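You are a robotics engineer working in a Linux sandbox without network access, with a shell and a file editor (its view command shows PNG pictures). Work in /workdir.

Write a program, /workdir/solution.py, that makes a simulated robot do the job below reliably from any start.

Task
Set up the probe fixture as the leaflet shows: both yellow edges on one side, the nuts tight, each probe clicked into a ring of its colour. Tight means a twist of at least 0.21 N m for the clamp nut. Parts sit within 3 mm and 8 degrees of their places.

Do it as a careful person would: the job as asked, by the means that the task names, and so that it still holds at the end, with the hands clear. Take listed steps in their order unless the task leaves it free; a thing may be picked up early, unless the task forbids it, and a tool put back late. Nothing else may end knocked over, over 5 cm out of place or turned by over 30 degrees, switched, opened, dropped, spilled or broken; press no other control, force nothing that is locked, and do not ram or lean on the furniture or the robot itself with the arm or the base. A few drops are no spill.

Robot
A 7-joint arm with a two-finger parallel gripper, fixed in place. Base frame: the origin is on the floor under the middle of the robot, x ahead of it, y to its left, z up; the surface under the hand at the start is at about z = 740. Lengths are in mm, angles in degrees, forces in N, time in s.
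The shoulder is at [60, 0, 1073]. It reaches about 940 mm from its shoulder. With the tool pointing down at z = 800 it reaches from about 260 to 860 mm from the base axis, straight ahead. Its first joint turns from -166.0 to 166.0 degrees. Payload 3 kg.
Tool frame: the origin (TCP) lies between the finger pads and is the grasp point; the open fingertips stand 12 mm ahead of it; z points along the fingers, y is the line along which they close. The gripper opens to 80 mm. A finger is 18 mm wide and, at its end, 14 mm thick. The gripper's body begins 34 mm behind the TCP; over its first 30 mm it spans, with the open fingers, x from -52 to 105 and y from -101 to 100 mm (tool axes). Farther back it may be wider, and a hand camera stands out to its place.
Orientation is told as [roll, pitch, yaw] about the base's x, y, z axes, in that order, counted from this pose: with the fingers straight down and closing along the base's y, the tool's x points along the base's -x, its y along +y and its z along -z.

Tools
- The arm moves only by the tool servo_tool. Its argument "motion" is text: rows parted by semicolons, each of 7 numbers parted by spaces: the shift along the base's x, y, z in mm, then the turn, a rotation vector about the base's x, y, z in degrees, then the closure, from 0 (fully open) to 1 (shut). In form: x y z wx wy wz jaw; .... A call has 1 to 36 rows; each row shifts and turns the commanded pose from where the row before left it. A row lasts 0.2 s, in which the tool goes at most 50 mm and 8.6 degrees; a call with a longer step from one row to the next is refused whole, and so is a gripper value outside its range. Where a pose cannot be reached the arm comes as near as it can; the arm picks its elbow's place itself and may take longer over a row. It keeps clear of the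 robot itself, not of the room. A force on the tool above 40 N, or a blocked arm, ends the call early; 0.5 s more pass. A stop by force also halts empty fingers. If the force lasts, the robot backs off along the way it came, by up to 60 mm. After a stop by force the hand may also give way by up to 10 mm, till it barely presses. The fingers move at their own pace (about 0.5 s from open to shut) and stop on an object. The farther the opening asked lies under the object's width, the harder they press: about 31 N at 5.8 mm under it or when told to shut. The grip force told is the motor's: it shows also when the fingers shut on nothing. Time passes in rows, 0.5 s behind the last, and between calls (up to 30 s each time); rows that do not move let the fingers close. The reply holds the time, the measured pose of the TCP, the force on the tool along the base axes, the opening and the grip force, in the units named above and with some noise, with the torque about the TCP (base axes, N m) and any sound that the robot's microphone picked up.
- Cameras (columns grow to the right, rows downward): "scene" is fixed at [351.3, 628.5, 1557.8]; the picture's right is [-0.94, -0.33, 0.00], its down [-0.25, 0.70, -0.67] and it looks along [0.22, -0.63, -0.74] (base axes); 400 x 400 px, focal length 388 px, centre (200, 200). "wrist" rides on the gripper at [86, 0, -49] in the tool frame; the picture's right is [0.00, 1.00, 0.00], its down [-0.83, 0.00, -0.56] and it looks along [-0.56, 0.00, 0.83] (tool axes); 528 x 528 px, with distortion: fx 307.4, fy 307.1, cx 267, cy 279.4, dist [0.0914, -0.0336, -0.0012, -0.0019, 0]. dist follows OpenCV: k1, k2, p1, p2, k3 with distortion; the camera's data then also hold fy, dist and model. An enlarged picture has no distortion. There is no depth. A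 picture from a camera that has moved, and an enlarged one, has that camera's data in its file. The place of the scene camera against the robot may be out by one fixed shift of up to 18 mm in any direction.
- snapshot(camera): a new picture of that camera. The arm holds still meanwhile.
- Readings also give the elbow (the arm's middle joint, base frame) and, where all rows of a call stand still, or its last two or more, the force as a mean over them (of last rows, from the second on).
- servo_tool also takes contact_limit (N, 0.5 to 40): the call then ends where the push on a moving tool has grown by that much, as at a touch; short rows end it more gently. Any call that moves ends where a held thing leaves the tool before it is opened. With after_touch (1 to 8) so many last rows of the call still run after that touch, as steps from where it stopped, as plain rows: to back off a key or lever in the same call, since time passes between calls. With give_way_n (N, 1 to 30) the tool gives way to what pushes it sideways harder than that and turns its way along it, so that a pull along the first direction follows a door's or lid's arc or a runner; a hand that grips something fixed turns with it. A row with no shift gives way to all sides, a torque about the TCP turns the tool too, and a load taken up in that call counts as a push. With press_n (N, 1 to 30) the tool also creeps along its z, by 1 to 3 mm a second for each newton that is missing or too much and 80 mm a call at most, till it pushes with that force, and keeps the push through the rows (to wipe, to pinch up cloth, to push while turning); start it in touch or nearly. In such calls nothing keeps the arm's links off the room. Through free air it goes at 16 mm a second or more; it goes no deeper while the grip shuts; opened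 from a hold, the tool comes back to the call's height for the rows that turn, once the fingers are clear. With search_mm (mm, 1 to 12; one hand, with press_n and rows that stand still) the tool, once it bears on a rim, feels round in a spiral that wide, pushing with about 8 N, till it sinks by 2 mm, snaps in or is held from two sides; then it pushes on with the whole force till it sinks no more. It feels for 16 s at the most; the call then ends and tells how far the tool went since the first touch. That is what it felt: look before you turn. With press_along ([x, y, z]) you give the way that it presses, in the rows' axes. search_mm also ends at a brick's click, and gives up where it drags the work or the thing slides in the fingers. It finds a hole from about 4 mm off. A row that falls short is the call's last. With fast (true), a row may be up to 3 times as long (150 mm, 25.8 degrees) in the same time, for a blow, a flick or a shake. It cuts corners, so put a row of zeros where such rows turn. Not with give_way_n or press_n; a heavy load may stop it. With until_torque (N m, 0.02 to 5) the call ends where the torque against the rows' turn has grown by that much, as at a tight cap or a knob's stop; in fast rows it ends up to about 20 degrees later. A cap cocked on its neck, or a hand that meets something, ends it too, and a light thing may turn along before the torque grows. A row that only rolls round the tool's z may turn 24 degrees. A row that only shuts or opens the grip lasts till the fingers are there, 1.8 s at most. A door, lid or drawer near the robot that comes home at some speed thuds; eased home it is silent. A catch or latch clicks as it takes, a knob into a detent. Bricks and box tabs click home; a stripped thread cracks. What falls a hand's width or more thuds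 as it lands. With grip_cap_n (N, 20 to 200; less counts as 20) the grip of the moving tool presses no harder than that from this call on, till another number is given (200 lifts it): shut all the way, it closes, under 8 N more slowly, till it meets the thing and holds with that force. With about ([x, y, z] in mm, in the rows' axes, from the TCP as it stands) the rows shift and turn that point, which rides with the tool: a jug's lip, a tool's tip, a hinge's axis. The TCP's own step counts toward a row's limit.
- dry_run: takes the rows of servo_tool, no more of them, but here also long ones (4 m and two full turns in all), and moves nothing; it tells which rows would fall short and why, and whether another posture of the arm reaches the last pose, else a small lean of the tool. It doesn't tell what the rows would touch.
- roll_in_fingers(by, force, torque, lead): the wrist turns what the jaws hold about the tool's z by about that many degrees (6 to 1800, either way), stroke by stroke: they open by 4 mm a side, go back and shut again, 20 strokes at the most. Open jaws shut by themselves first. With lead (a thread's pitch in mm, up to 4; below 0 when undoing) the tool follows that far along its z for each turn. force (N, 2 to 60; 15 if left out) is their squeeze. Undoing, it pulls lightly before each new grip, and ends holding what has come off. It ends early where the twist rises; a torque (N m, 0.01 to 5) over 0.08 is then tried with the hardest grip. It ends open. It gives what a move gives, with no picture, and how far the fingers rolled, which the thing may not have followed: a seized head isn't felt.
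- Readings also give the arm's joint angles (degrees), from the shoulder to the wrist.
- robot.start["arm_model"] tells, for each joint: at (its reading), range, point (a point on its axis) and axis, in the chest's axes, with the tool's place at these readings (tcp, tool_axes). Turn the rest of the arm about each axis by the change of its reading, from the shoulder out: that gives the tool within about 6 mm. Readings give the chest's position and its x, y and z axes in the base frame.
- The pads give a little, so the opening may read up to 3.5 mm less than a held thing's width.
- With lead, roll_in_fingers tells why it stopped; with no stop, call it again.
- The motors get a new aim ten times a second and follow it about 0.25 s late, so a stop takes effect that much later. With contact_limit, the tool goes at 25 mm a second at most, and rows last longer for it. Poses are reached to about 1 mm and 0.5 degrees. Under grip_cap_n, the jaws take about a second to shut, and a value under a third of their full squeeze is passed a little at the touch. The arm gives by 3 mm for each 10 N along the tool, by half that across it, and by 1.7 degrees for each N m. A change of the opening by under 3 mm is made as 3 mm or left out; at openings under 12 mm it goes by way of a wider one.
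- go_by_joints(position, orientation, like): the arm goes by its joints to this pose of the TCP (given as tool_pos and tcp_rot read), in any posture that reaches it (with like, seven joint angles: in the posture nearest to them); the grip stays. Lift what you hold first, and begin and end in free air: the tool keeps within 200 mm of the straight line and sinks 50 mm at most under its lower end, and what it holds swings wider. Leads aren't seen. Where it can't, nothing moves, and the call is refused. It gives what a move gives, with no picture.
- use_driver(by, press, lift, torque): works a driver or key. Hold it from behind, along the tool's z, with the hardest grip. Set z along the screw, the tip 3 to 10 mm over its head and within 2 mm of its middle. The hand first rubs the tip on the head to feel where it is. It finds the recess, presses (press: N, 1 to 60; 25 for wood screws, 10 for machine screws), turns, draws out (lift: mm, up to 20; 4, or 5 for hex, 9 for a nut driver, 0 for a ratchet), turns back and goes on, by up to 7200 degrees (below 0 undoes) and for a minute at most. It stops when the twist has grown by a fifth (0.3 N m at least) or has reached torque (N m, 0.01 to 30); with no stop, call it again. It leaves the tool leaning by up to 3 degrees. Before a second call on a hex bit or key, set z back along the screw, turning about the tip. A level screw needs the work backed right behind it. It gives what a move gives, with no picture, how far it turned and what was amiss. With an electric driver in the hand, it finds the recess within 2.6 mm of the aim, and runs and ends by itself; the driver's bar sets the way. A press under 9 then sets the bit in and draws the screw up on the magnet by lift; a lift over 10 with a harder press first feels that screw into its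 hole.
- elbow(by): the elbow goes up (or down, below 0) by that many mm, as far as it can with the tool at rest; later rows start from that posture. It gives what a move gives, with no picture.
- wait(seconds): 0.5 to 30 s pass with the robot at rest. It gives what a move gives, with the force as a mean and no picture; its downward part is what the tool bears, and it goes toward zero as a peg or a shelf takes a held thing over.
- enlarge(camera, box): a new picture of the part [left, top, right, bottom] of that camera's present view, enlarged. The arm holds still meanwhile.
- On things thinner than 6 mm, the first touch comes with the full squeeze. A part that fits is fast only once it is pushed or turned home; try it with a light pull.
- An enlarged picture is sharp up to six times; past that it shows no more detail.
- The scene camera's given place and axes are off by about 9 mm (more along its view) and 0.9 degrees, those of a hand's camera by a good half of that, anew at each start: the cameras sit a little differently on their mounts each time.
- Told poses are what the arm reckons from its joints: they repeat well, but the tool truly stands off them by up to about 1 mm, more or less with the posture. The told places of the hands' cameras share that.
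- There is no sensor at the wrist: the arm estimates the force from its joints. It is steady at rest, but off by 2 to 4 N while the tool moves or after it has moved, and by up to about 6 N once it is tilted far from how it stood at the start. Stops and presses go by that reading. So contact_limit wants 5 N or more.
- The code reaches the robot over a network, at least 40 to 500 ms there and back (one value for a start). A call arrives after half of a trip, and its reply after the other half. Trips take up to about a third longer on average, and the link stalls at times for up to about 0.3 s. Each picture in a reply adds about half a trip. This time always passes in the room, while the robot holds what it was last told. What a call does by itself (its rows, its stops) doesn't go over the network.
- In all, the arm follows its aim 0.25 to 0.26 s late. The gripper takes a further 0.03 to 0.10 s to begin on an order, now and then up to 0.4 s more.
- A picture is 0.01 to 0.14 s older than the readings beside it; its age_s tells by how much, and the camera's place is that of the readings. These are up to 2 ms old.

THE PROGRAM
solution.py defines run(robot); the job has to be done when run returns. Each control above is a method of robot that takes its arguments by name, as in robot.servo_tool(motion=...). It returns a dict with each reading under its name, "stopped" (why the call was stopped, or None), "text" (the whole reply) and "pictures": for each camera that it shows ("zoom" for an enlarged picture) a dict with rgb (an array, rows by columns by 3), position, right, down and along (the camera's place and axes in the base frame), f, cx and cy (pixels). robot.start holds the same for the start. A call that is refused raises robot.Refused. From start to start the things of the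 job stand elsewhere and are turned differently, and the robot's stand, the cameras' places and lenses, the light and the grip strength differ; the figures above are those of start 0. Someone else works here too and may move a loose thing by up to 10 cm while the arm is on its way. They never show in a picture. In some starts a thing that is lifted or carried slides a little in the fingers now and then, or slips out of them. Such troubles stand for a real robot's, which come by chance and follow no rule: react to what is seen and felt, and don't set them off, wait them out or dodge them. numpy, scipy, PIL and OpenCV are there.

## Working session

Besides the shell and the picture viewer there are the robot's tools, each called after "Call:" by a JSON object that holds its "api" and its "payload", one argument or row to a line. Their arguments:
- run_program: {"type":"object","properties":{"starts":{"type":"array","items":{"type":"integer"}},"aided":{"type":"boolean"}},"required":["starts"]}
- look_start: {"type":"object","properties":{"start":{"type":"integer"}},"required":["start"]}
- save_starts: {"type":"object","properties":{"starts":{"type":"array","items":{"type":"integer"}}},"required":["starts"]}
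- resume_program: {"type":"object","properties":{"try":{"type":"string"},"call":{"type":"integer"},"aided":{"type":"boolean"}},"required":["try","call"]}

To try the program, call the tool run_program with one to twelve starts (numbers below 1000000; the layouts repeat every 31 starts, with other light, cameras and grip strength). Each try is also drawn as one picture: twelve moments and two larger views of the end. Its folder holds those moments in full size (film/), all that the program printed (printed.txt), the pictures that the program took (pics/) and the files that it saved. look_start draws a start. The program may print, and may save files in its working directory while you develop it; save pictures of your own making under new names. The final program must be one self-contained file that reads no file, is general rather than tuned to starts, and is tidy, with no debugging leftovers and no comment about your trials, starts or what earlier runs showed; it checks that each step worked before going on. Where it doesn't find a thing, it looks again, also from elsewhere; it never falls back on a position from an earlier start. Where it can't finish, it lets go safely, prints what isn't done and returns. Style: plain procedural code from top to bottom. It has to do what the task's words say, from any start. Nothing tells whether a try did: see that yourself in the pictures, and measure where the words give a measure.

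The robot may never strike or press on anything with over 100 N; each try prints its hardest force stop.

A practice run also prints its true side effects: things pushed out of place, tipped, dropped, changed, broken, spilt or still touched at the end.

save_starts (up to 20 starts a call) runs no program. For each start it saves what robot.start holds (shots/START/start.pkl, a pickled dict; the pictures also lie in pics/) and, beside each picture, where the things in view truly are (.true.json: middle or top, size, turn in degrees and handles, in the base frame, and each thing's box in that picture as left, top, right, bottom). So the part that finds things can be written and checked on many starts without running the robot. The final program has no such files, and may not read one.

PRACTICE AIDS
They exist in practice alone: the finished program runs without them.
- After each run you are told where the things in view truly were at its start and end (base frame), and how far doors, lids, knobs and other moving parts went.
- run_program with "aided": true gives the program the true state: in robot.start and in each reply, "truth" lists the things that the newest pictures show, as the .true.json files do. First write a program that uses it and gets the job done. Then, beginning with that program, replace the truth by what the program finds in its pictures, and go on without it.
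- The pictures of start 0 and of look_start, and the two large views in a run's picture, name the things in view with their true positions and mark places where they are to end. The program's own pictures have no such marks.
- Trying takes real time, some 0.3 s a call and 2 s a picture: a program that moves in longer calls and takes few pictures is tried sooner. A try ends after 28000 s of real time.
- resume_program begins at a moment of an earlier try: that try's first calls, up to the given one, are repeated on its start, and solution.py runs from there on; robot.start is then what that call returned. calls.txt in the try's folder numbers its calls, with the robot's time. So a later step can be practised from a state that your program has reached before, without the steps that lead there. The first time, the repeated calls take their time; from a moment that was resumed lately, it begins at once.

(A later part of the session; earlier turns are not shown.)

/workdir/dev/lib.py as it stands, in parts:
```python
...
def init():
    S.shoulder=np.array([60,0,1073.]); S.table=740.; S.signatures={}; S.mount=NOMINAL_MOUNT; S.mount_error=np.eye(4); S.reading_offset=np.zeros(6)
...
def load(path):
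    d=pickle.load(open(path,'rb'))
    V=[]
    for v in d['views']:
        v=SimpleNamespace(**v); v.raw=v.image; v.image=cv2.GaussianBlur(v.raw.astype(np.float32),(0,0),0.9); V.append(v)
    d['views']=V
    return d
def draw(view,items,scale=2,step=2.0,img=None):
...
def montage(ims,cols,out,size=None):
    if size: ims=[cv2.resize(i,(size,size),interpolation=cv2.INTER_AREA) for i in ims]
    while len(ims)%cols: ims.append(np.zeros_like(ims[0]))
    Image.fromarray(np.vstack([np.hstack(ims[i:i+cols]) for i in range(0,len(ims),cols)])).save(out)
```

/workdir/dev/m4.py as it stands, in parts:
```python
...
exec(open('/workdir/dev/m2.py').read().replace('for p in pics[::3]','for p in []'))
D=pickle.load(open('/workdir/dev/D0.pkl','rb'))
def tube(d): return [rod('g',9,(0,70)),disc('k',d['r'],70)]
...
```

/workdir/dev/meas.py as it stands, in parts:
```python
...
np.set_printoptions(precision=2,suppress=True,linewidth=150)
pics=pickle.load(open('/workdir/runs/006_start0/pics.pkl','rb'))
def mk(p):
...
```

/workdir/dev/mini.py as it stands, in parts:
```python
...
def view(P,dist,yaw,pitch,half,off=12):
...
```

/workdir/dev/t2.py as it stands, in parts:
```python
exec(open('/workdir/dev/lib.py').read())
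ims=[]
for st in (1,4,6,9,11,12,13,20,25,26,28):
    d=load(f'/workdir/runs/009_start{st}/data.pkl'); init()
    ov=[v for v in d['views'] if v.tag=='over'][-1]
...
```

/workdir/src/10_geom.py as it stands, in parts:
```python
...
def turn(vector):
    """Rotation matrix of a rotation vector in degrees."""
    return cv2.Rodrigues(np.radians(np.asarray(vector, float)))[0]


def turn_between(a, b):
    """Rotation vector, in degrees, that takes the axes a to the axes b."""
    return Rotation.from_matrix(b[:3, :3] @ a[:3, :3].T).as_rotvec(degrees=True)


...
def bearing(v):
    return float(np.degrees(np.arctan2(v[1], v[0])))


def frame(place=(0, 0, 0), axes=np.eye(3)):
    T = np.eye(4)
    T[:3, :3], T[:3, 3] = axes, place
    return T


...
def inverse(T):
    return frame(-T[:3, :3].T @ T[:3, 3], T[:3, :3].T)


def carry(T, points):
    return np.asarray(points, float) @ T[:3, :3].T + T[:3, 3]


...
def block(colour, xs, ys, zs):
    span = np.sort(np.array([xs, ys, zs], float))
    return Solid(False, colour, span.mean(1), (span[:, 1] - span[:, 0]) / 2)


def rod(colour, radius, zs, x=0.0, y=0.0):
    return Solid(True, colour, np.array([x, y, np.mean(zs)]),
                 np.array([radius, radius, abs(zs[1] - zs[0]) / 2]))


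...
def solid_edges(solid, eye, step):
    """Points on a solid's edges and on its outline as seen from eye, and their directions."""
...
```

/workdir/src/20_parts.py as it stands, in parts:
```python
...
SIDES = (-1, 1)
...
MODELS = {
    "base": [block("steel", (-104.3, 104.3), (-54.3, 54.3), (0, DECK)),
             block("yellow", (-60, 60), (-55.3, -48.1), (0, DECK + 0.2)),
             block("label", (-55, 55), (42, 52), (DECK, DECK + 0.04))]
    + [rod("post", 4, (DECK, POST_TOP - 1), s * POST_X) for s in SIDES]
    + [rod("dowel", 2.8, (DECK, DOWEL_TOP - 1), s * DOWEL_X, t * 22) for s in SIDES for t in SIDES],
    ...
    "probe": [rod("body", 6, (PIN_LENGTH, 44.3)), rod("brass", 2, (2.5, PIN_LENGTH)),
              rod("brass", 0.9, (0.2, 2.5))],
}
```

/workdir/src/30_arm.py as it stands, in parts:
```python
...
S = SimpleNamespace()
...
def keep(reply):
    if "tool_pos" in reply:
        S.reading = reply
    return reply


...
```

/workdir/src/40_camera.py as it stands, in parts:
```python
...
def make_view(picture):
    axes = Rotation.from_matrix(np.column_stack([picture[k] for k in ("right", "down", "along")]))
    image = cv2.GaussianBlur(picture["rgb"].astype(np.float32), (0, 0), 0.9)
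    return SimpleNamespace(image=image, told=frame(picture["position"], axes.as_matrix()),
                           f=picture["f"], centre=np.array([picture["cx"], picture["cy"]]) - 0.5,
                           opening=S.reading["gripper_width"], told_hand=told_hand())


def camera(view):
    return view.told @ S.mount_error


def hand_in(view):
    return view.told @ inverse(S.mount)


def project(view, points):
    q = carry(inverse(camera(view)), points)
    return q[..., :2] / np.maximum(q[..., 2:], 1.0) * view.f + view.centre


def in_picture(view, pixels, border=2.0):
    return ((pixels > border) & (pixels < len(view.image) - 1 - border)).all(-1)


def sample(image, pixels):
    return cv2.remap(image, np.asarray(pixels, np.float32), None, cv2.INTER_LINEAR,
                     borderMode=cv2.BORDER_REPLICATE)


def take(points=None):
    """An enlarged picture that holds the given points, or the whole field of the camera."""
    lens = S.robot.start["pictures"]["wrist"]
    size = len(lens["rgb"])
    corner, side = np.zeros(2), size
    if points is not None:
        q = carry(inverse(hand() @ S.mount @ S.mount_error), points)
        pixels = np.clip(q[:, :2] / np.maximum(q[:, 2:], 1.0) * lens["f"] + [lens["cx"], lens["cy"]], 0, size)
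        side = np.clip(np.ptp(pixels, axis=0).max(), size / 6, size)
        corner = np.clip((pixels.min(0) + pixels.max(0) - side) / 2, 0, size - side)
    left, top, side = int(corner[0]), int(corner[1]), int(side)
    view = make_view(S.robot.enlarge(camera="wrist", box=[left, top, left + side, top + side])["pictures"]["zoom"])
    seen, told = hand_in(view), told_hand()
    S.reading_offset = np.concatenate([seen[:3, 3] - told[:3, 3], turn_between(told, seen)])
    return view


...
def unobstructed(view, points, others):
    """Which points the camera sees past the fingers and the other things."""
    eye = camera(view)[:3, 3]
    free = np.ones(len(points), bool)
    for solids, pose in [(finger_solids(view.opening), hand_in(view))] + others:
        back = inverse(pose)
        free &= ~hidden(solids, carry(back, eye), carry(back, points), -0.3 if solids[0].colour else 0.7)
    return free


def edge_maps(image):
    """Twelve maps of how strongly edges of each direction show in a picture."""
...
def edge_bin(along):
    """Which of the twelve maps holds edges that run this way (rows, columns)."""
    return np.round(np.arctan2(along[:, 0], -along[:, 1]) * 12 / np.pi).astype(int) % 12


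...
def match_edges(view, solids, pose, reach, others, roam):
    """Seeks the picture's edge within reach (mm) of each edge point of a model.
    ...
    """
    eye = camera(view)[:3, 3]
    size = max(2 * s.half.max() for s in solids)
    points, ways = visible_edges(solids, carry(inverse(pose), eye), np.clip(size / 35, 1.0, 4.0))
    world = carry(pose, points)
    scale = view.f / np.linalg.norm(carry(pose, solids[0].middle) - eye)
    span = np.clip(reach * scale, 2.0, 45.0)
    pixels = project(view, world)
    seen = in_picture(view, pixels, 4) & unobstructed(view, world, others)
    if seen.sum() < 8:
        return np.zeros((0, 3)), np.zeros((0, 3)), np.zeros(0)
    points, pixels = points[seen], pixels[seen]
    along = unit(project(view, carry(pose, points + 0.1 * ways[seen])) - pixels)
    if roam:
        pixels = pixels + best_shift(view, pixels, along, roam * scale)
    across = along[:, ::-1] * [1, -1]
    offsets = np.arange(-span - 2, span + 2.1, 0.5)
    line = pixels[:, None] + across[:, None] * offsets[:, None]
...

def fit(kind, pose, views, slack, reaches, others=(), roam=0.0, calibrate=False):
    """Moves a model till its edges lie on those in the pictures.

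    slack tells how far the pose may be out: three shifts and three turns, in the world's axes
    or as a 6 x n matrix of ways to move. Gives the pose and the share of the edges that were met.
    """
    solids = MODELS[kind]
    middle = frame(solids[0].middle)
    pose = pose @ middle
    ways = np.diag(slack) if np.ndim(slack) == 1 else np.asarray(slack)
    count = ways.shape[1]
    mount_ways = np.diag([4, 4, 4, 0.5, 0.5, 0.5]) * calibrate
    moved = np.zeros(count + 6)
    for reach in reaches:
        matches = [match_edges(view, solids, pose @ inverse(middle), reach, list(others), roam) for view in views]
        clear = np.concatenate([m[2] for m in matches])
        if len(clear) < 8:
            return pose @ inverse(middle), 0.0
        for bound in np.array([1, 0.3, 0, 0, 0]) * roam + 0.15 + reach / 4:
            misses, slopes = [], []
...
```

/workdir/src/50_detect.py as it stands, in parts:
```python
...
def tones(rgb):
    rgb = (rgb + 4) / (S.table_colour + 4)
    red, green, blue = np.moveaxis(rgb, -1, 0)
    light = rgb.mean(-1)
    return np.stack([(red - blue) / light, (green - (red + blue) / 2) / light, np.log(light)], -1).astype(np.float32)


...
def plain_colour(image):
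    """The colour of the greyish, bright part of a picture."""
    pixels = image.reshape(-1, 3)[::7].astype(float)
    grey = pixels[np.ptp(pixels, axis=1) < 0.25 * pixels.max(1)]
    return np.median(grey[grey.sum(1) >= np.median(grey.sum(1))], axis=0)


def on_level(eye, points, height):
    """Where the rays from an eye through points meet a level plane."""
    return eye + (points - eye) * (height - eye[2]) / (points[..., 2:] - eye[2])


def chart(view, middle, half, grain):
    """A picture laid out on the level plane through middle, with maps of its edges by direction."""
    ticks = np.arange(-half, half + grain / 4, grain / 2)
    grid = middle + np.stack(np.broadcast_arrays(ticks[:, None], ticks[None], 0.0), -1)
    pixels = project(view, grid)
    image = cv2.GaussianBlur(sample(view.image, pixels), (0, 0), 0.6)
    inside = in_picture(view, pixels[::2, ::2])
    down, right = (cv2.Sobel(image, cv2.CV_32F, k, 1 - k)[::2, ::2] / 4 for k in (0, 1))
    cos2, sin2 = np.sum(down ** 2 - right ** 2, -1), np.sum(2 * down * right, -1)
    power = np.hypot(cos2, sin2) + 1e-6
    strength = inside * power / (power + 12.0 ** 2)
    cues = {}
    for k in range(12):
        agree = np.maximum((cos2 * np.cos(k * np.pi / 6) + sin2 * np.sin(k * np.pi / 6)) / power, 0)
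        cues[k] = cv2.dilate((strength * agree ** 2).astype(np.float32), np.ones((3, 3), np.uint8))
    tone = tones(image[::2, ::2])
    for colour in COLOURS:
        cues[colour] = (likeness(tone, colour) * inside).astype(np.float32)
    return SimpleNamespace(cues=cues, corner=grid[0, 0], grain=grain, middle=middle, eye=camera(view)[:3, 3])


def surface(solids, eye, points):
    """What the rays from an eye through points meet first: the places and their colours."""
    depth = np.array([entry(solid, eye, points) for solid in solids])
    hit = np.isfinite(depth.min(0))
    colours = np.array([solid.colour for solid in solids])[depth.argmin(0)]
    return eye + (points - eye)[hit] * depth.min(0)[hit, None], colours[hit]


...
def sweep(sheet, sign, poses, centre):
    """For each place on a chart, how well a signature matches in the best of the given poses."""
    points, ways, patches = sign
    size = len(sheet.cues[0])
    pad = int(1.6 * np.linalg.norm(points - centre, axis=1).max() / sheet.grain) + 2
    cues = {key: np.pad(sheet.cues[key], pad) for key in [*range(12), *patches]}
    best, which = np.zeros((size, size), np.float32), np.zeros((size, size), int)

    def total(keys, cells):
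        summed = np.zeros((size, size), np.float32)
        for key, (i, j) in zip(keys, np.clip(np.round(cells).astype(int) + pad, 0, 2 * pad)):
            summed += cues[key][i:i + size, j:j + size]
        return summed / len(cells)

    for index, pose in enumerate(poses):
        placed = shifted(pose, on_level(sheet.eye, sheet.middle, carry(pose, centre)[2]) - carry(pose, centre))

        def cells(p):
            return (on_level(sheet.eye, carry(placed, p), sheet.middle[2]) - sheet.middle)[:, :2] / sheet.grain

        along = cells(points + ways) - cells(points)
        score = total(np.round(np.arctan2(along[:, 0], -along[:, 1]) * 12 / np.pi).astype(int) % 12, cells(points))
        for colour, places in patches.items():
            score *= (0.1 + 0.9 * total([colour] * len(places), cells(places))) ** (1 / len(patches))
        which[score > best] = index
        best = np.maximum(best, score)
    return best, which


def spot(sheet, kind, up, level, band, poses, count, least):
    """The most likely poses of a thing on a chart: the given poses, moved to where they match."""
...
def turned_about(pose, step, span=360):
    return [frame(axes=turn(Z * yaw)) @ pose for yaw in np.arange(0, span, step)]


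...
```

View /workdir/m.png

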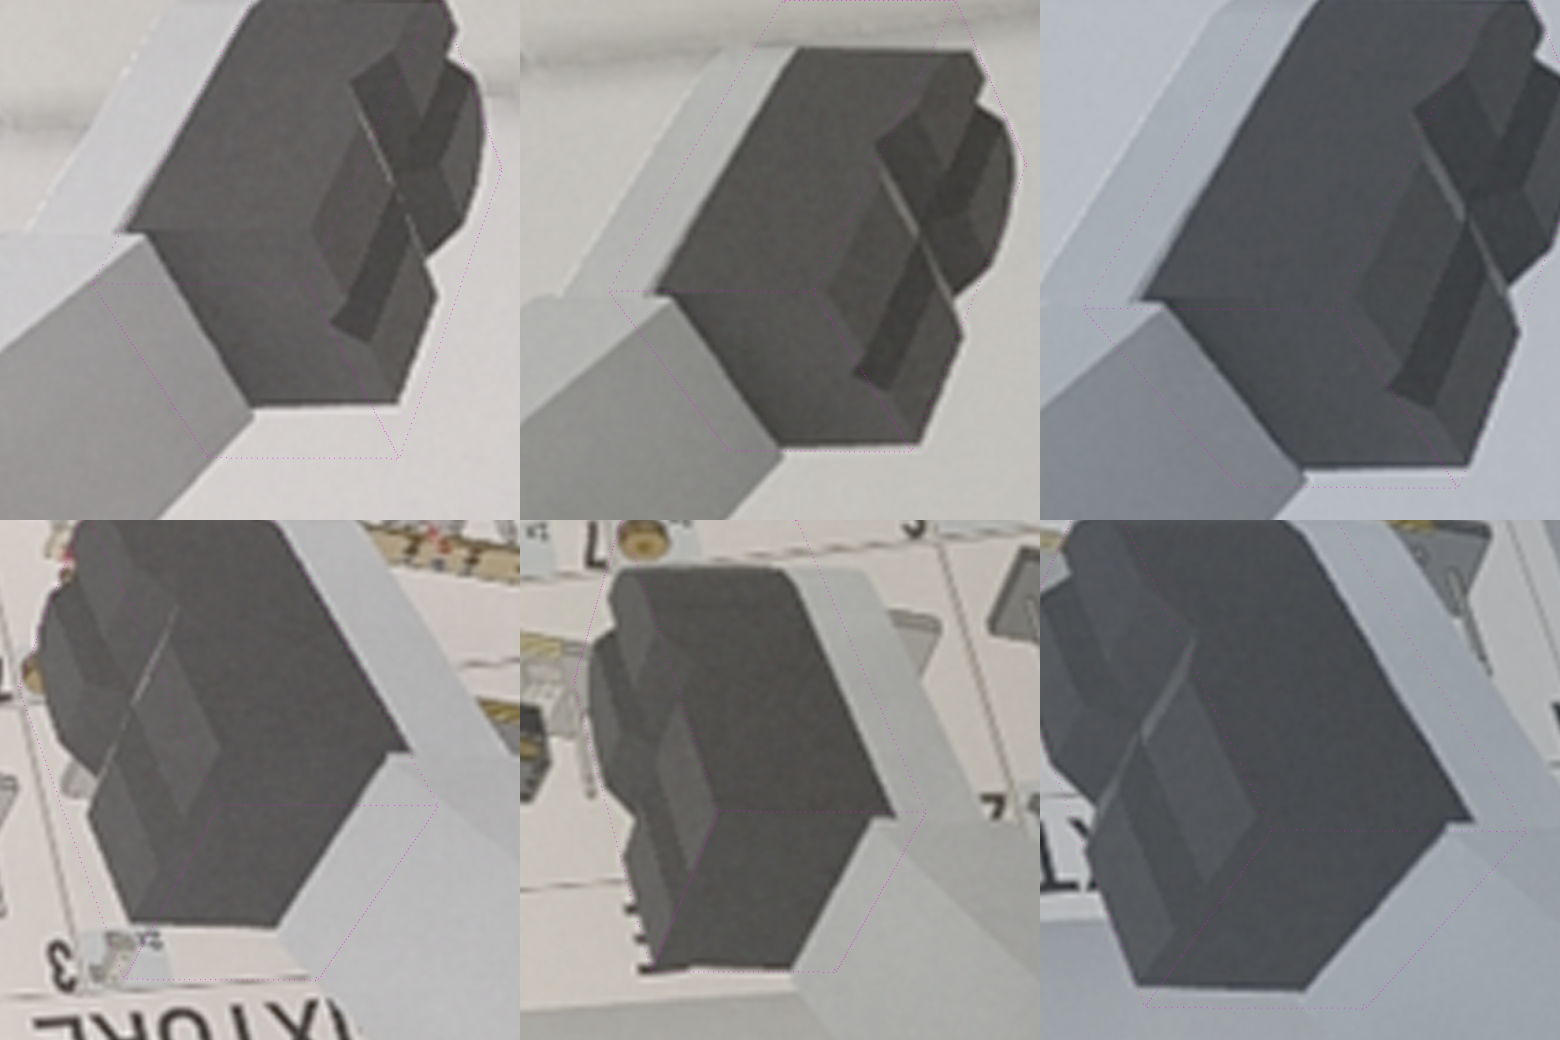

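```bash
cd /workdir && cat > dev/t3.py <<'EOF'
exec(open('/workdir/dev/lib.py').read())
finger_solids=lambda o:[block(None,(500,501),(0,1),(0,1))]
def pads(p,o=80):
    ya,zc,yd,xa,zb,ye=p; h=o/2
    return [block('pad',xs,s*(h+np.array(ys)),zs) for s in SIDES for xs,ys,zs in (((xa,xa),(ya,ya),(-5,9)),((9,9),(2,7),(zb,zb)),((-9,-9),(1,6),(zc,zc)),((-7,7),(yd,yd),(zc,zc)),((-9,-9),(ye,ye),(-5.5,-0.5)))]
data=[]
p=np.array([8.5,-6,7.7,9,11,0])
for st in (1,4,6,9,11,12,13,20,25,26,28):
    d=load(f'/workdir/runs/009_start{st}/data.pkl'); data.append((st,d['views'][0],d['D']))
P6=pickle.load(open('runs/006_start0/pics.pkl','rb')); D0=pickle.load(open('dev/D0.pkl','rb'))
D0=D0 if np.shape(D0)==(4,4) else D0[0]
lens=pickle.load(open('shots/0/start.pkl','rb'))['pictures']['wrist']
for q in P6[37:40]:
    K=np.array([[q['f'],0,q['cx']-.5],[0,q['fy'],q['cy']-.5],[0,0,1]]); K2=K.copy(); K2[1,1]=q['f']
    q=dict(q); q['rgb']=cv2.undistort(q['rgb'],K,np.array(q['dist']),None,K2)
    S.reading=dict(gripper_width=q['width'],tool_pos=q['tool_pos'],tcp_rot=q['tcp_rot']); v=make_view(q); v.raw=q['rgb']; data.append((0,v,D0)); print(q['width'])
sts=sorted(set(d[0] for d in data)); off={s:np.zeros(3) for s in sts}
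def op(v): return 80 if v.opening>79 else v.opening
for it,(roam,reach) in enumerate(((6,2),(3,1.5),(0,1),(0,.7),(0,.5))):
    M=[]
    for st,v,D in data:
        S.mount_error=D; P=hand_in(v)@frame(off[st]); sol=pads(p,op(v)); m=[]
        if roam:
            MODELS['pads']=sol; P,_=fit('pads',P,[v],[4,4,4,0,0,0],[reach],roam=roam); off[st]=carry(inverse(hand_in(v)),P[:3,3])
        for k,so in enumerate(sol):
            big=[so,so] 
            eye=camera(v)[:3,3]
            so2=so._replace(half=so.half)
            ve=visible_edges
            visible_edges=lambda s,e,st_:solid_edges(s[0],e,0.4)
            pts,n,cl=match_edges(v,[so],P,reach,[],0); visible_edges=ve
            m.append((pts-so.middle,n@camera(v)[:3,:3].T@hand_in(v)[:3,:3],cl,carry(inverse(hand_in(v)),eye)))
        M.append(m)
    def res(x,full=False):
        r=[]
        for (st,v,D),m in zip(data,M):
            o=x[6+3*sts.index(st):][:3]
            for so,(pts,n,cl,eye) in zip(pads(x[:6],op(v)),m): r.append(cl*np.sum((pts+so.middle+o-eye)*n,1))
        if full: return r
        return np.concatenate(r+[(x[3:6]-[9,12,0])*[3,.01,.01], (x[6:]*.01), [np.mean(x[8::3])*0.01]])
    x=least_squares(res,np.concatenate([p]+[off[s] for s in sts]),loss='cauchy',f_scale=.15).x
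    p=x[:6]; off={s:x[6+3*i:][:3] for i,s in enumerate(sts)}
    print(p,np.median(np.abs(res(x))))
for s in sts: print(s,off[s])
print(np.array([np.median(r) if len(r) else 9 for r in res(x,True)]).reshape(-1,10))
ims=[]
for st,v,D in (data[1],data[4],data[12]):
    S.mount_error=D; P=hand_in(v)@frame(off[st]); MODELS['pads']=pads(p,op(v))
    im=draw(v,[('pads',P,(255,0,0))],4,.1)
    c=project(v,carry(P,[[0,-8-op(v)/2,3],[0,8+op(v)/2,3]]))*4
    ims+= [im[int(y)-250:int(y)+250,int(x)-250:int(x)+250] for x,y in c]
montage([ims[i] for i in (0,2,4,1,3,5)],3,'m.png',450)
EOF
python dev/t3.py
```

```text
80.0
40.0
12.0
[  9.38  92.77   8.11   7.66 109.76   0.  ] 0.027165424791780968
[ 9.38 -5.94  8.01  9.   11.34 -0.  ] 0.024377287833624806
[  9.38  95.07   8.     9.03 112.39  -0.02] 0.019234269202459922
[ 9.38 -5.95  8.    9.   11.48  0.  ] 0.022972356957831508
[  9.4   97.5    8.     8.99 115.    -0.  ] 0.0089403473961778
0 [   2.49    0.05 -103.08]
1 [   0.22   -1.32 -102.46]
4 [   1.2     0.48 -103.07]
6 [   1.01    0.03 -103.89]
9 [   1.66    0.03 -102.79]
11 [   1.02    0.16 -103.28]
12 [   0.82   -0.42 -104.53]
13 [   1.4    0.4 -103.6]
20 [   0.67   -0.18 -104.08]
25 [   0.75    0.52 -103.87]
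26 [   1.56    0.1  -102.99]
28 [   1.16   -0.37 -104.31]
[[ 0.   -0.01  0.    0.01 -0.02  0.    0.   -0.01 -0.    0.  ]
 [ 0.    0.    0.01 -0.    0.01  0.    0.2  -0.08  0.01 -0.  ]
 [ 0.    0.    0.06 -0.    0.02  0.   -0.16 -0.07  0.   -0.01]
 [ 0.    0.    0.05  0.01  0.01  0.   -0.13  0.04 -0.   -0.01]
 [ 0.   -0.06 -0.03  0.01  0.01  0.    0.    0.08 -0.   -0.01]
 [ 0.    0.   -0.    0.01 -0.01  0.    0.28 -0.02 -0.01  0.  ]
 [ 0.    0.    0.01 -0.01 -0.    0.    0.    0.02  0.01  0.  ]
 [ 0.    0.16 -0.09  0.   -0.02  0.    0.22 -0.08  0.02  0.02]
 [ 0.    0.    0.02 -0.    0.01 -0.    0.   -0.14  0.01  0.  ]
 [ 0.    0.   -0.   -0.    0.    0.    0.    0.01 -0.   -0.  ]
 [ 0.    0.   -0.07 -0.   -0.01  0.    0.24 -0.05  0.01  0.01]
 [ 0.    0.    0.53 -0.02  0.    0.    0.01  0.57 -0.04  0.  ]
 [ 0.    0.    0.55  0.02  0.01  0.   -0.03  0.55 -0.03 -0.01]
 [ 0.   -0.13  0.57  0.01 -0.    0.   -0.09  0.34  0.03  0.  ]]Traceback (most recent call last):
  File "/workdir/dev/t3.py", line 52, in <module>
    montage([ims[i] for i in (0,2,4,1,3,5)],3,'m.png',450)
    ~~~~~~~^^^^^^^^^^^^^^^^^^^^^^^^^^^^^^^^^^^^^^^^^^^^^^^
  File "<string>", line 26, in montage
cv2.error: OpenCV(4.12.0) /io/opencv/modules/imgproc/src/resize.cpp:4208: error: (-215:Assertion failed) !ssize.empty() in function 'resize'
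```

View /workdir/m.png

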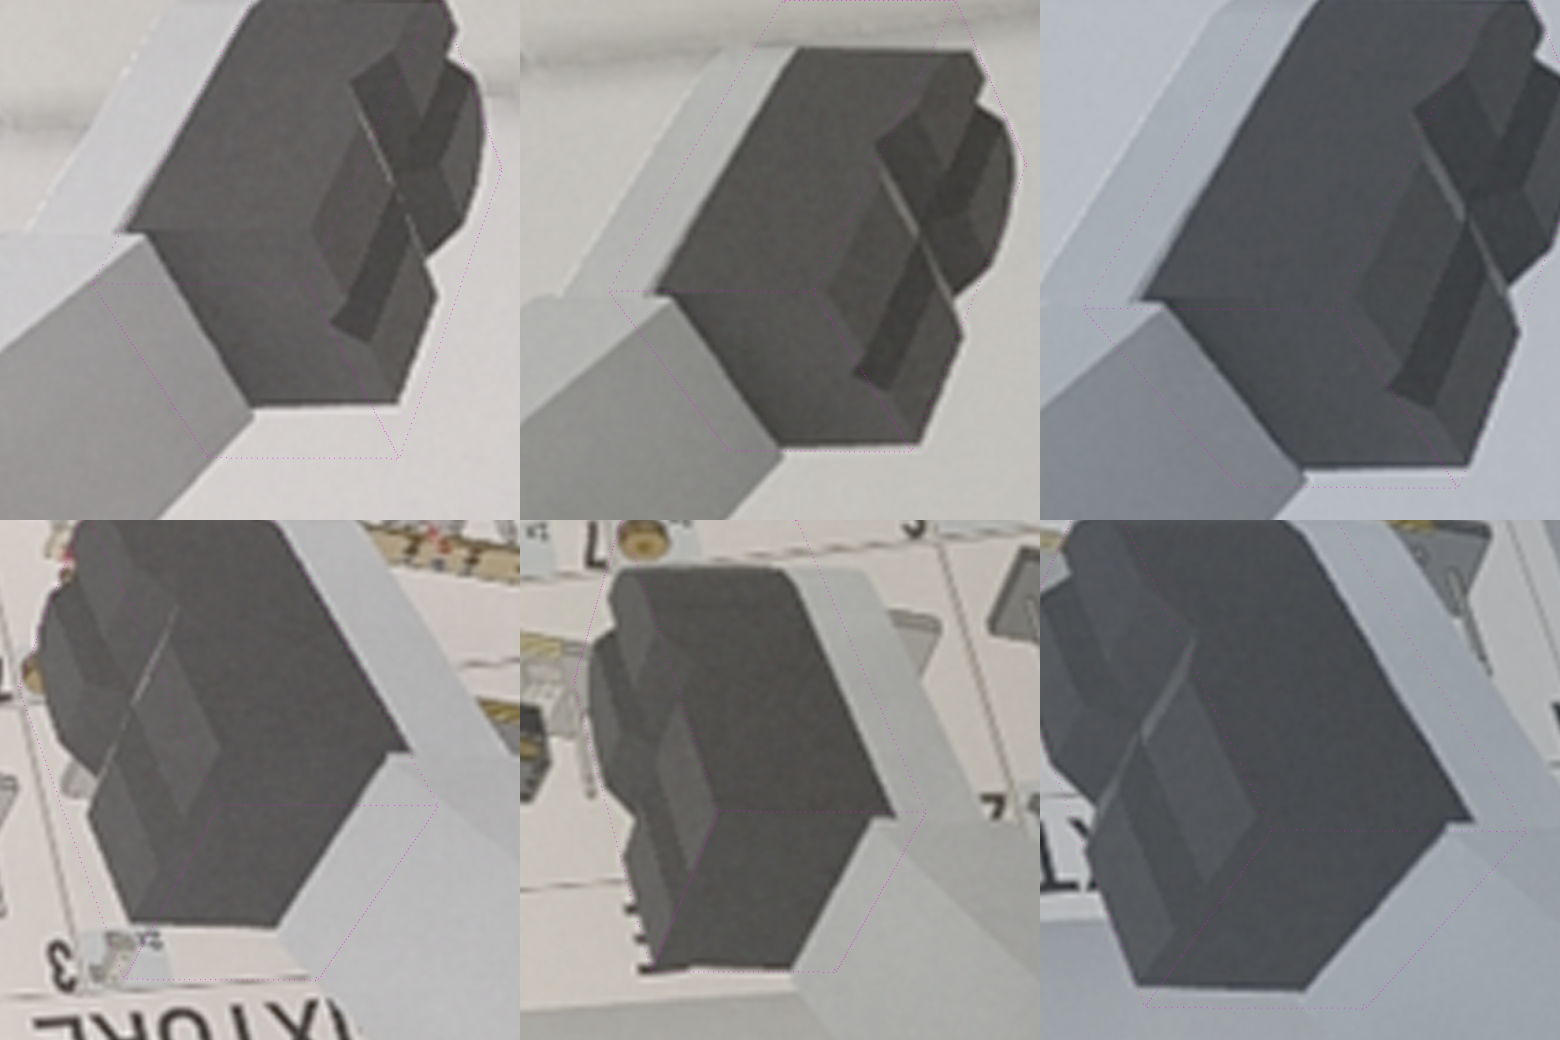

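```bash
cd /workdir && python - <<'EOF'
s=open('src/40_camera.py').read()
s=s.replace("roam=0.0, calibrate=False):","roam=0.0, mount_slack=(0,) * 6):")
s=s.replace("np.diag([4, 4, 4, 0.5, 0.5, 0.5]) * calibrate","np.diag(mount_slack)")
s=s.replace("""    for solids, pose in [(finger_solids(view.opening), hand_in(view))] + others:
""","""    for solids, pose in [(finger_solids(view.opening), hand_in(view))] + others:
""")
s=s.replace("""    seen = in_picture(view, pixels, 4) & unobstructed(view, world, others)
""","""    seen = in_picture(view, pixels, 4) & (solids is MODELS["pads"] or unobstructed(view, world, others))
""")
open('src/40_camera.py','w').write(s)
s=open('src/20_parts.py').read()
s=s.replace("""              rod("brass", 0.9, (0.2, 2.5))],
""","""              rod("brass", 0.9, (0.2, 2.5))],
    "pads": [block("pad", xs, np.multiply(s, ys), zs) for s in SIDES for xs, ys, zs in (
        ((9, 9), (49.4, 49.4), (-4, 10)), ((9, 9), (42, 47.5), (12, 12)), ((-9, -9), (41, 46), (-5.5, -5.5)),
        ((-7, 7), (48, 48), (-5.5, -5.5)), ((-9, -9), (40, 40), (-5, 0)))],
""")
open('src/20_parts.py','w').write(s)
EOF
cat > dev/t2.py <<'EOF'
exec(open('/workdir/dev/lib.py').read())
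ims=[]
for st in (1,4,6,9,11,12,13,20,25,26,28):
    d=load(f'/workdir/runs/009_start{st}/data.pkl'); init()
    ov=[v for v in d['views'] if v.tag=='over'][-1]
    S.table_colour=plain_colour(ov.image)
    c=on_level(ov.told[:3,3],carry(ov.told,[0,-20,100]),752)
    f=spot(chart(ov,c,360,3.),'base',Z,12,1,turned_about(frame(Z*740),4),2,.1)
    B,sc=fit('base',f[0][1],[ov],[8,8,.1,0,0,3],[5,3,2])
    V=[v for v in d['views'] if v.tag=='base']
    B,sc=fit('base',B,V,[8,8,5,0,0,2],[3,2,1.5],roam=18,mount_slack=[4,4,4,.5,.5,.5])
    for roam in (4,0,0):
        _,sp=fit('pads',hand_in(ov),[ov],[0]*6,[1,.7],roam=roam,mount_slack=[4,4,4,0,0,0])
        B,sc=fit('base',B,V,[8,8,5,0,0,2],[2,1.2,1],roam=roam,mount_slack=[0,0,0,.5,.5,.5])
    print(st,B[:3,3].round(1),round(bearing(B[:3,0]),2),round(sc,2),round(sp,2),S.mount_error[:3,3].round(2),turn_between(np.eye(4),S.mount_error).round(2))
    for v in V:
        P,s2=fit('base',B,[v],[1,1,1,.1,.1,.1],[1,1])
        print('   ',(P[:3,3]-B[:3,3]).round(2),round(s2,2),end='')
    print()
    d2=pickle.load(open(f'/workdir/runs/009_start{st}/data.pkl','rb')); d2['B']=B; d2['D']=S.mount_error; pickle.dump(d2,open(f'/workdir/runs/009_start{st}/data.pkl','wb'))
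EOF
python dev/t2.py
```

```text
1 [618.2 -75.4 740.7] -90.52 0.73 0.86 [ 3.11 -1.84  1.59] [ 0.48 -0.56  0.08]
    [-0.   -0.27  0.59] 0.75    [ 0.03 -0.15  0.47] 0.83    [-0.31  0.45  0.23] 0.82    [ 0.04 -1.08 -0.18] 0.62
4 [420.3 525.2 741.4] -44.85 0.79 0.9 [-0.92  5.26  2.86] [-0.25 -0.18 -0.18]
    [ 0.02 -0.01  0.33] 0.76    [-0.18  0.14 -0.21] 0.79    [ 0.05  0.01 -0.02] 0.84    [ 0.22 -0.31  0.3 ] 0.79
6 [622.  -75.1 742.4] -89.93 0.77 0.89 [ 1.71 -3.83  0.54] [-0.81 -0.22  0.16]
    [ 0.03 -0.13 -0.02] 0.75    [-0.01 -0.17 -0.64] 0.84    [-0.06  0.08  0.16] 0.84    [ 0.02 -0.16  0.11] 0.65
9 [ 457.4 -418.9  741.5] -134.97 0.75 0.88 [ 1.51  4.5  -1.36] [-0.02  0.25  0.02]
    [ 0.01 -0.02  0.26] 0.74    [ 0.04  0.06 -0.44] 0.78    [-0.04 -0.06  0.03] 0.83    [-0.09 -0.02  0.01] 0.64
11 [621.   26.6 742.1] -89.97 0.76 0.89 [ 7.33 -3.88 -2.53] [ 0.27 -0.22 -0.08]
    [ 0.   -0.15  0.47] 0.74    [ 0.01  0.01 -0.38] 0.8    [-0.21  0.06  0.27] 0.83    [-0.01 -0.2   0.06] 0.68
12 [419.1 526.6 745.1] -45.23 0.68 0.4 [-2.56  3.42  6.47] [-0.37  0.05  0.01]
    [-0.03  0.01  0.82] 0.68    [-0.09  0.17  1.07] 0.72    [-0.67 -1.2   0.9 ] 0.8    [ 0.48 -0.28  0.75] 0.71
13 [617.5 126.4 746.2] -90.68 0.61 0.31 [-1.4   0.03 -1.46] [ 0.56 -1.27  0.3 ]
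    [-0.04 -0.17  2.37] 0.76    [ 0.09 -0.14  1.36] 0.76    [-1.57 -0.86  1.08] 0.7    [0.18 0.15 0.25] 0.55
20 [619.2  24.2 745.2] -89.88 0.68 0.43 [-0.81  3.15  8.61] [-0.48 -0.1  -0.35]
    [0.11 0.1  1.17] 0.74    [-0.01  0.43  0.89] 0.8    [-1.84  0.34  1.13] 0.83    [ 0.09 -0.62  1.3 ] 0.67
25 [620.   26.3 741.9] -89.76 0.73 0.88 [-2.52  0.81 -2.64] [ 0.46  0.42 -0.17]
    [-0.    0.01 -0.28] 0.72    [ 0.01  0.24 -0.24] 0.79    [ 0.19 -0.21 -0.18] 0.81    [-0.02  0.42 -0.02] 0.62
26 [526.7 421.7 740.8] -44.91 0.7 0.86 [-0.44  3.36  4.83] [-0.24  0.47  0.22]
    [ 0.11 -0.08  0.19] 0.67    [-0.06 -0.02 -0.01] 0.76    [-0.03  0.06  0.01] 0.76    [ 0.18 -0.26  0.19] 0.61
28 [620.1 -75.7 743.9] -89.93 0.71 0.47 [ 1.89 -0.29  7.34] [-0.29  0.34  0.12]
    [ 0.11 -0.11  0.83] 0.73    [0.06 0.13 0.12] 0.76    [-1.05  0.15  0.82] 0.83    [-0.04 -0.57  0.95] 0.61
```

```bash
cd /workdir && sed -i "s/    for roam in (4,0,0):/    B,sc=fit('base',B,V,[8,8,5,0,0,2],[2,1.5,1,1],roam=5,mount_slack=[4,4,4,.5,.5,.5])\n    for reach in (2.5,1,1):/; s/\[1,.7\],roam=roam/[reach,reach*.7,.7]/; s/\[2,1.2,1\],roam=roam/[2,1.2,1]/" dev/t2.py && python dev/t2.py
```

```text
1 [618.2 -75.4 740.7] -90.52 0.73 0.87 [ 3.1  -1.84  1.59] [ 0.48 -0.56  0.08]
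    [ 0.   -0.28  0.59] 0.75    [ 0.04 -0.15  0.5 ] 0.83    [-0.31  0.45  0.24] 0.83    [ 0.04 -1.07 -0.17] 0.62
4 [420.3 525.2 741.4] -44.85 0.79 0.89 [-0.9   5.26  2.87] [-0.25 -0.19 -0.18]
    [ 0.02 -0.01  0.33] 0.76    [-0.18  0.14 -0.21] 0.79    [ 0.05  0.01 -0.03] 0.84    [ 0.22 -0.31  0.3 ] 0.79
6 [622.  -75.1 742.4] -89.94 0.77 0.88 [ 1.77 -3.87  0.55] [-0.81 -0.23  0.17]
    [ 0.03 -0.14 -0.03] 0.75    [-0.01 -0.17 -0.64] 0.84    [-0.06  0.09  0.15] 0.84    [ 0.02 -0.17  0.1 ] 0.65
9 [ 457.4 -419.   741.5] -134.97 0.75 0.88 [ 1.49  4.5  -1.36] [-0.02  0.26  0.02]
    [ 0.01 -0.02  0.26] 0.74    [ 0.04  0.06 -0.43] 0.78    [-0.04 -0.05  0.04] 0.83    [-0.09 -0.02  0.01] 0.64
11 [621.   26.6 742. ] -89.99 0.76 0.88 [ 7.41 -3.93 -2.51] [ 0.26 -0.23 -0.07]
    [ 0.   -0.15  0.46] 0.74    [ 0.    0.01 -0.37] 0.8    [-0.21  0.06  0.27] 0.83    [-0.   -0.2   0.07] 0.67
12 [419.4 526.7 742.5] -45.01 0.73 0.86 [-2.71  1.05 10.05] [-0.42  0.1  -0.2 ]
    [ 0.02 -0.   -0.31] 0.68    [-0.09  0.02  0.14] 0.73    [0.   0.09 0.04] 0.8    [ 0.03 -0.06 -0.25] 0.72
13 [618.4 125.5 741.4] -89.91 0.8 0.84 [-2.11 -4.88  5.73] [ 0.34 -1.03 -0.24]
    [ 0.02 -0.    0.24] 0.78    [-0.03  0.13 -0.22] 0.79    [ 0.09  0.01 -0.07] 0.85    [-0.02 -0.53  0.46] 0.79
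20 [619.3  24.5 742. ] -90.06 0.77 0.97 [-0.51  0.58 12.79] [-0.48 -0.18 -0.15]
    [ 0.   -0.25  0.58] 0.76    [-0.03 -0.05 -0.12] 0.84    [-0.15  0.2   0.2 ] 0.84    [-0.01 -0.6  -0.08] 0.67
25 [620.   26.3 741.9] -89.76 0.73 0.88 [-2.54  0.81 -2.64] [ 0.46  0.42 -0.17]
    [-0.    0.   -0.29] 0.72    [ 0.    0.24 -0.24] 0.79    [ 0.19 -0.21 -0.18] 0.81    [-0.03  0.42 -0.01] 0.62
26 [526.8 421.7 740.8] -44.9 0.7 0.86 [-0.46  3.32  4.84] [-0.24  0.47  0.22]
    [ 0.11 -0.09  0.21] 0.67    [-0.05 -0.02 -0.03] 0.76    [-0.04  0.06  0.01] 0.76    [ 0.17 -0.24  0.17] 0.61
28 [620.2 -75.7 741.8] -89.99 0.72 0.91 [ 1.83 -2.03 10.3 ] [-0.3   0.34  0.2 ]
    [ 0.03 -0.13  0.05] 0.72    [-0.08 -0.1  -0.81] 0.76    [ 0.14  0.06 -0.  ] 0.83    [-0.07 -0.24 -0.06] 0.61
```

```bash
cd /workdir && python - <<'EOF'
s=open('src/50_detect.py').read()
a=s.index("    down, right = (cv2.Sobel(image"); b=s.index("    tone = tones(image[::2, ::2])")
s=s[:a]+'''    cues = {k: cv2.dilate(edges[::2, ::2] * inside, np.ones((3, 3), np.uint8))
            for k, edges in enumerate(edge_maps(image))}
'''+s[b:]
s=s.replace("total(np.round(np.arctan2(along[:, 0], -along[:, 1]) * 12 / np.pi).astype(int) % 12, cells(points))","total(edge_bin(along), cells(points))")
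open('src/50_detect.py','w').write(s)
EOF
cat > dev/t4.py <<'EOF'
exec(open('/workdir/dev/lib.py').read())
KIND={'nest jaw':'jaw','spacer tube':'tube','master unit':'unit','probe plate':'plate','clamp nut':'nut'}
out=[];ims=[]
for st in (1,4,6,9,11,12,13,20,25,26,28):
    d=load(f'/workdir/runs/009_start{st}/data.pkl'); init(); S.mount_error=d['D']
    T=[v for v in d['views'] if v.tag=='tile']
    for t in d['truth']:
        kind=KIND.get(t['name'],'probe' if t['name'].endswith('probe') else None)
        if not kind: continue
        c=np.array(t['centre'])+Z*1.5
        v=min(T,key=lambda v:np.abs(project(v,c)-264).max())
        if np.abs(project(v,c)-264).max()>235: continue
        mid={'jaw':(7,0,10),'tube':(0,0,35),'unit':(0,0,29),'plate':(0,0,5),'nut':(0,0,8.5),'probe':(0,0,22.5)}[kind]
        best=(0,None)
        if kind in('jaw','unit','plate'): cands=[turn(Z*(t['yaw']+k)) for k in (0,180)]
        elif t['tilt']<3: cands=[np.eye(3)]
        else: cands=[turn(Z*y)@turn(Y*t['tilt']) for y in range(0,360,20)]
        for R in cands:
            P,sc=fit(kind,frame(c-R@mid,R),[v],[2,2,.5,1,1,8 if len(cands)>2 else 1] if t['tilt']<3 or len(cands)>2 else [2,2,.5,8,8,2],[3,2,1])
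            if sc>best[0]: best=(sc,P)
        if best[1] is None: continue
        sc,P=best
        S.table_colour=plain_colour(v.image)
        eye=carry(inverse(P),camera(v)[:3,3]); sol=MODELS[kind]
        rng=np.random.default_rng(0)
        pr=np.vstack([s.middle+rng.uniform(-1,1,(150,3))*s.half*.8 for s in sol])
        pl,cols=surface(sol,eye,pr); px=project(v,carry(P,pl)); ok=in_picture(v,px)
        rgb=sample(v.image,px[None])[0]
        out.append(dict(st=st,name=t['name'],kind=kind,pose=P,sc=sc,tilt=t['tilt'],tone=tones(rgb)[ok],cols=cols[ok],table=S.table_colour))
pickle.dump(out,open('dev/cols.pkl','wb'))
import collections
G=collections.defaultdict(list)
for o in out:
    if o['sc']>.45:
        for c in set(o['cols']): G[(o['name'],c)].append(o['tone'][o['cols']==c])
for k in sorted(G):
    m=np.array([np.median(a,0) for a in G[k]]); al=np.vstack(G[k])
    print(k[0],k[1],len(m),np.median(m,0),'obj rng',m.min(0),m.max(0),'pix10-90',np.percentile(al,10,axis=0),np.percentile(al,90,axis=0))
for k in ('jaw','tube','unit','plate','nut','probe'): print(k,np.sort([o['sc'] for o in out if o['kind']==k]))
EOF
python dev/t4.py
```

```text
black probe body 20 [-0.06 -0.03 -1.29] obj rng [-0.1  -0.04 -1.54] [-0.04 -0.02 -1.11] pix10-90 [-0.18 -0.05 -1.53] [-0.03 -0.01 -0.85]
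black probe brass 20 [ 0.36  0.06 -0.45] obj rng [-0.68 -0.11 -0.69] [ 0.53  0.11 -0.19] pix10-90 [-0.38 -0.07 -0.72] [ 0.6   0.11 -0.14]
blue probe body 10 [-1.05 -0.21 -0.59] obj rng [-1.16 -0.22 -0.73] [-1.02 -0.2  -0.5 ] pix10-90 [-1.18 -0.22 -0.86] [-0.85 -0.19 -0.39]
blue probe brass 10 [ 0.39  0.06 -0.56] obj rng [-0.84 -0.11 -1.11] [ 0.5   0.08 -0.39] pix10-90 [-0.82 -0.11 -1.11] [ 0.59  0.11 -0.24]
brown probe body 22 [ 0.62 -0.12 -0.89] obj rng [ 0.47 -0.13 -1.1 ] [ 0.7  -0.02 -0.7 ] pix10-90 [ 0.39 -0.14 -1.21] [ 0.7  -0.11 -0.64]
brown probe brass 22 [ 0.39  0.07 -0.51] obj rng [-0.85 -0.11 -1.07] [ 0.61  0.1  -0.  ] pix10-90 [-0.25 -0.08 -0.95] [ 0.64  0.11 -0.08]
clamp nut brass 22 [ 0.72  0.12 -0.41] obj rng [ 0.68  0.11 -0.76] [ 0.74  0.13 -0.17] pix10-90 [ 0.64  0.11 -0.68] [ 0.75  0.13 -0.24]
clamp nut hole 21 [ 0.65  0.12 -1.79] obj rng [ 0.23  0.01 -2.17] [ 1.04  0.17 -0.35] pix10-90 [-0.17 -0.01 -2.64] [ 0.89  0.16 -0.77]
grey probe body 22 [-0.08 -0.02 -0.29] obj rng [-0.11 -0.03 -0.49] [-0.07 -0.02 -0.12] pix10-90 [-0.12 -0.03 -0.58] [-0.07 -0.01 -0.14]
grey probe brass 22 [ 0.38  0.05 -0.58] obj rng [-0.81 -0.11 -1.05] [ 0.63  0.11 -0.27] pix10-90 [-0.69 -0.1  -0.92] [ 0.62  0.11 -0.26]
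master unit black 1 [ 0.33  0.08 -0.65] obj rng [ 0.33  0.08 -0.65] [ 0.33  0.08 -0.65] pix10-90 [ 0.33  0.08 -0.65] [ 0.33  0.08 -0.65]
master unit brass 10 [ 0.58  0.09 -0.46] obj rng [ 0.48  0.07 -0.51] [ 0.62  0.1  -0.39] pix10-90 [ 0.2   0.02 -0.54] [ 0.69  0.12 -0.17]
master unit grey 10 [-0.1  -0.02 -0.42] obj rng [-0.11 -0.02 -0.47] [-0.09 -0.02 -0.38] pix10-90 [-0.11 -0.03 -0.56] [ 0.23  0.03 -0.39]
nest jaw hole 22 [ 0.01 -0.   -0.98] obj rng [-0.04 -0.02 -1.73] [ 0.03  0.01 -0.8 ] pix10-90 [-0.06 -0.02 -1.83] [ 0.04  0.01 -0.35]
nest jaw white 22 [ 0.   -0.01  0.17] obj rng [-0.01 -0.01 -0.26] [ 0.01 -0.    0.21] pix10-90 [-0.01 -0.01 -0.08] [ 0.01 -0.    0.2 ]
probe plate black 11 [ 0.14  0.02 -1.31] obj rng [-0.01 -0.02 -1.42] [ 0.27  0.06 -0.4 ] pix10-90 [-0.01 -0.02 -1.47] [ 0.26  0.05 -0.46]
probe plate blue 11 [-0.24 -0.21 -0.58] obj rng [-1.14 -0.55 -0.67] [ 1.29 -0.01 -0.3 ] pix10-90 [-1.17 -0.61 -0.68] [ 1.37 -0.07 -0.3 ]
probe plate brown 11 [ 0.46 -0.01 -0.57] obj rng [-0.04 -0.13 -0.92] [ 0.77  0.04 -0.18] pix10-90 [-0.06 -0.12 -0.93] [ 0.79  0.02 -0.19]
probe plate core 11 [ 0.31  0.05 -0.36] obj rng [ 0.22 -0.01 -0.52] [ 0.32  0.05 -0.26] pix10-90 [ 0.12 -0.02 -1.16] [ 0.47  0.08 -0.17]
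probe plate grey 11 [ 0.09 -0.01 -0.24] obj rng [-0.09 -0.09 -0.88] [ 0.75  0.03 -0.12] pix10-90 [-0.07 -0.11 -0.9 ] [ 0.75  0.02 -0.14]
probe plate hole 11 [ 0.31  0.05 -1.13] obj rng [-0.14 -0.05 -2.14] [ 0.36  0.07 -0.35] pix10-90 [-0.4  -0.1  -2.45] [ 0.39  0.08 -0.47]
probe plate red 11 [ 0.72 -0.2  -0.55] obj rng [-0.93 -0.62 -0.71] [ 1.34  0.03 -0.29] pix10-90 [-1.04 -0.65 -0.71] [ 1.42 -0.08 -0.3 ]
probe plate tan 11 [ 0.32  0.06 -0.11] obj rng [ 0.3   0.05 -0.13] [0.33 0.07 0.  ] pix10-90 [ 0.21  0.02 -0.33] [ 0.33  0.07 -0.06]
red probe body 11 [ 1.16 -0.56 -0.71] obj rng [-0.14 -0.64 -1.46] [ 1.32 -0.1  -0.62] pix10-90 [ 0.24 -0.64 -1.05] [ 1.34 -0.34 -0.5 ]
red probe brass 11 [ 0.41  0.06 -0.64] obj rng [-0.79 -0.11 -0.76] [ 0.49  0.1  -0.25] pix10-90 [-0.76 -0.11 -0.88] [ 0.61  0.11 -0.23]
spacer tube grey 22 [-0.26 -0.05 -0.55] obj rng [-0.55 -0.1  -0.78] [-0.06 -0.   -0.08] pix10-90 [-0.49 -0.09 -0.76] [-0.06 -0.01 -0.09]
spacer tube hole 20 [-0.16 -0.03 -1.68] obj rng [-1.08 -0.15 -1.96] [-0.05 -0.   -0.59] pix10-90 [-0.96 -0.14 -2.24] [-0.06 -0.   -0.79]
jaw [0.6  0.6  0.61 0.71 0.78 0.81 0.82 0.85 0.87 0.88 0.88 0.89 0.9  0.9  0.9  0.91 0.93 0.95 0.95 0.95 0.95 0.95]
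tube [0.53 0.57 0.74 0.74 0.75 0.77 0.78 0.79 0.83 0.84 0.86 0.89 0.92 0.93 0.94 0.95 0.95 0.98 0.98 1.   1.   1.  ]
unit [0.4  0.76 0.79 0.8  0.84 0.9  0.91 0.92 0.92 0.94 0.95]
plate [0.49 0.56 0.93 0.94 0.95 0.96 0.97 0.97 0.97 0.97 0.99]
nut [0.56 0.76 0.81 0.81 0.81 0.83 0.84 0.85 0.88 0.89 0.9  0.91 0.91 0.92 0.92 0.93 0.94 0.94 0.95 0.96 0.97 0.98]
probe [0.38 0.49 0.51 0.51 0.52 0.54 0.56 0.56 0.57 0.57 0.57 0.58 0.59 0.59 0.6  0.6  0.6  0.6  0.6  0.6  0.61 0.61 0.62 0.62 0.62 0.62 0.63 0.63 0.63 0.64 0.64
 0.64 0.67 0.67 0.67 0.68 0.68 0.68 0.69 0.69 0.7  0.71 0.72 0.72 0.72 0.72 0.73 0.73 0.73 0.73 0.75 0.75 0.76 0.76 0.77 0.77 0.77 0.77 0.78 0.78 0.79 0.8
 0.8  0.81 0.81 0.81 0.81 0.82 0.82 0.82 0.83 0.83 0.83 0.83 0.84 0.84 0.84 0.85 0.85 0.86 0.86 0.89 0.89 0.93 0.93 0.95]
```

```bash
cd /workdir && cat > dev/t5.py <<'EOF'
exec(open('/workdir/dev/lib.py').read())
ims=[]
for st in (1,4,9,13,20,28):
    d=load(f'/workdir/runs/009_start{st}/data.pkl'); init(); S.mount_error=d['D']
    print(st,plain_colour(d['views'][0].image).round(),[int(plain_colour(v.image).mean()) for v in d['views']])
    S.table_colour=plain_colour(d['views'][0].image)
    for v in d['views'][5:13:2]:
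        t=tones(v.image).reshape(-1,3); t=t[t[:,0]<-.6]
        if len(t)>5000: print('   board',np.median(t,0),end='')
    print()
O=[o for o in pickle.load(open('dev/cols.pkl','rb')) if o['kind']=='probe']
O.sort(key=lambda o:o['sc'])
for o in O[:36:3]:
    d=load(f"/workdir/runs/009_start{o['st']}/data.pkl"); S.mount_error=d['D']; c=carry(o['pose'],(0,0,22))
    v=min([v for v in d['views'] if v.tag=='tile'],key=lambda v:np.abs(project(v,c)-264).max())
    im=np.pad(draw(v,[('probe',o['pose'])],3,.5),((200,200),(200,200),(0,0))); x,y=(project(v,c)*3+200).astype(int)
    ims.append(im[y-160:y+160,x-160:x+160])
montage(ims,4,'m.png')
EOF
python dev/t5.py
```

```text
1 [166. 169. 174.] [169, 165, 166, 174, 147, 149, 146, 159, 165, 165, 171, 180, 198]
   board [-0.85 -0.1  -0.76]   board [-0.83 -0.1  -0.76]   board [-0.82 -0.11 -0.66]   board [-0.86 -0.11 -0.6 ]
4 [181. 175. 170.] [175, 146, 143, 143, 143, 128, 114, 132, 133, 156, 156, 157, 169]
   board [-0.83 -0.1  -1.07]   board [-0.85 -0.1  -1.03]   board [-0.82 -0.11 -0.73]   board [-0.86 -0.11 -0.76]
9 [161. 159. 154.] [158, 146, 152, 145, 125, 126, 106, 136, 136, 162, 135, 160, 158]
   board [-0.82 -0.1  -0.97]   board [-0.8  -0.1  -0.91]   board [-0.78 -0.1  -0.6 ]   board [-0.85 -0.1  -0.67]
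13 [211. 205. 187.] [200, 194, 169, 155, 168, 167, 150, 171, 162, 191, 179, 196, 220]
   board [-0.83 -0.1  -0.81]   board [-0.81 -0.1  -0.87]   board [-0.83 -0.1  -0.67]   board [-0.85 -0.1  -0.65]
20 [144. 150. 156.] [149, 135, 138, 134, 127, 118, 119, 132, 119, 144, 128, 146, 162]
   board [-0.86 -0.1  -0.89]   board [-0.84 -0.09 -1.  ]   board [-0.84 -0.11 -0.68]   board [-0.86 -0.11 -0.69]
28 [185. 177. 170.] [177, 153, 158, 149, 151, 140, 111, 149, 146, 192, 160, 161, 174]
   board [-0.84 -0.1  -0.84]   board [-0.77 -0.09 -1.  ]   board [-0.8  -0.1  -0.57]   board [-0.85 -0.11 -0.76]
```

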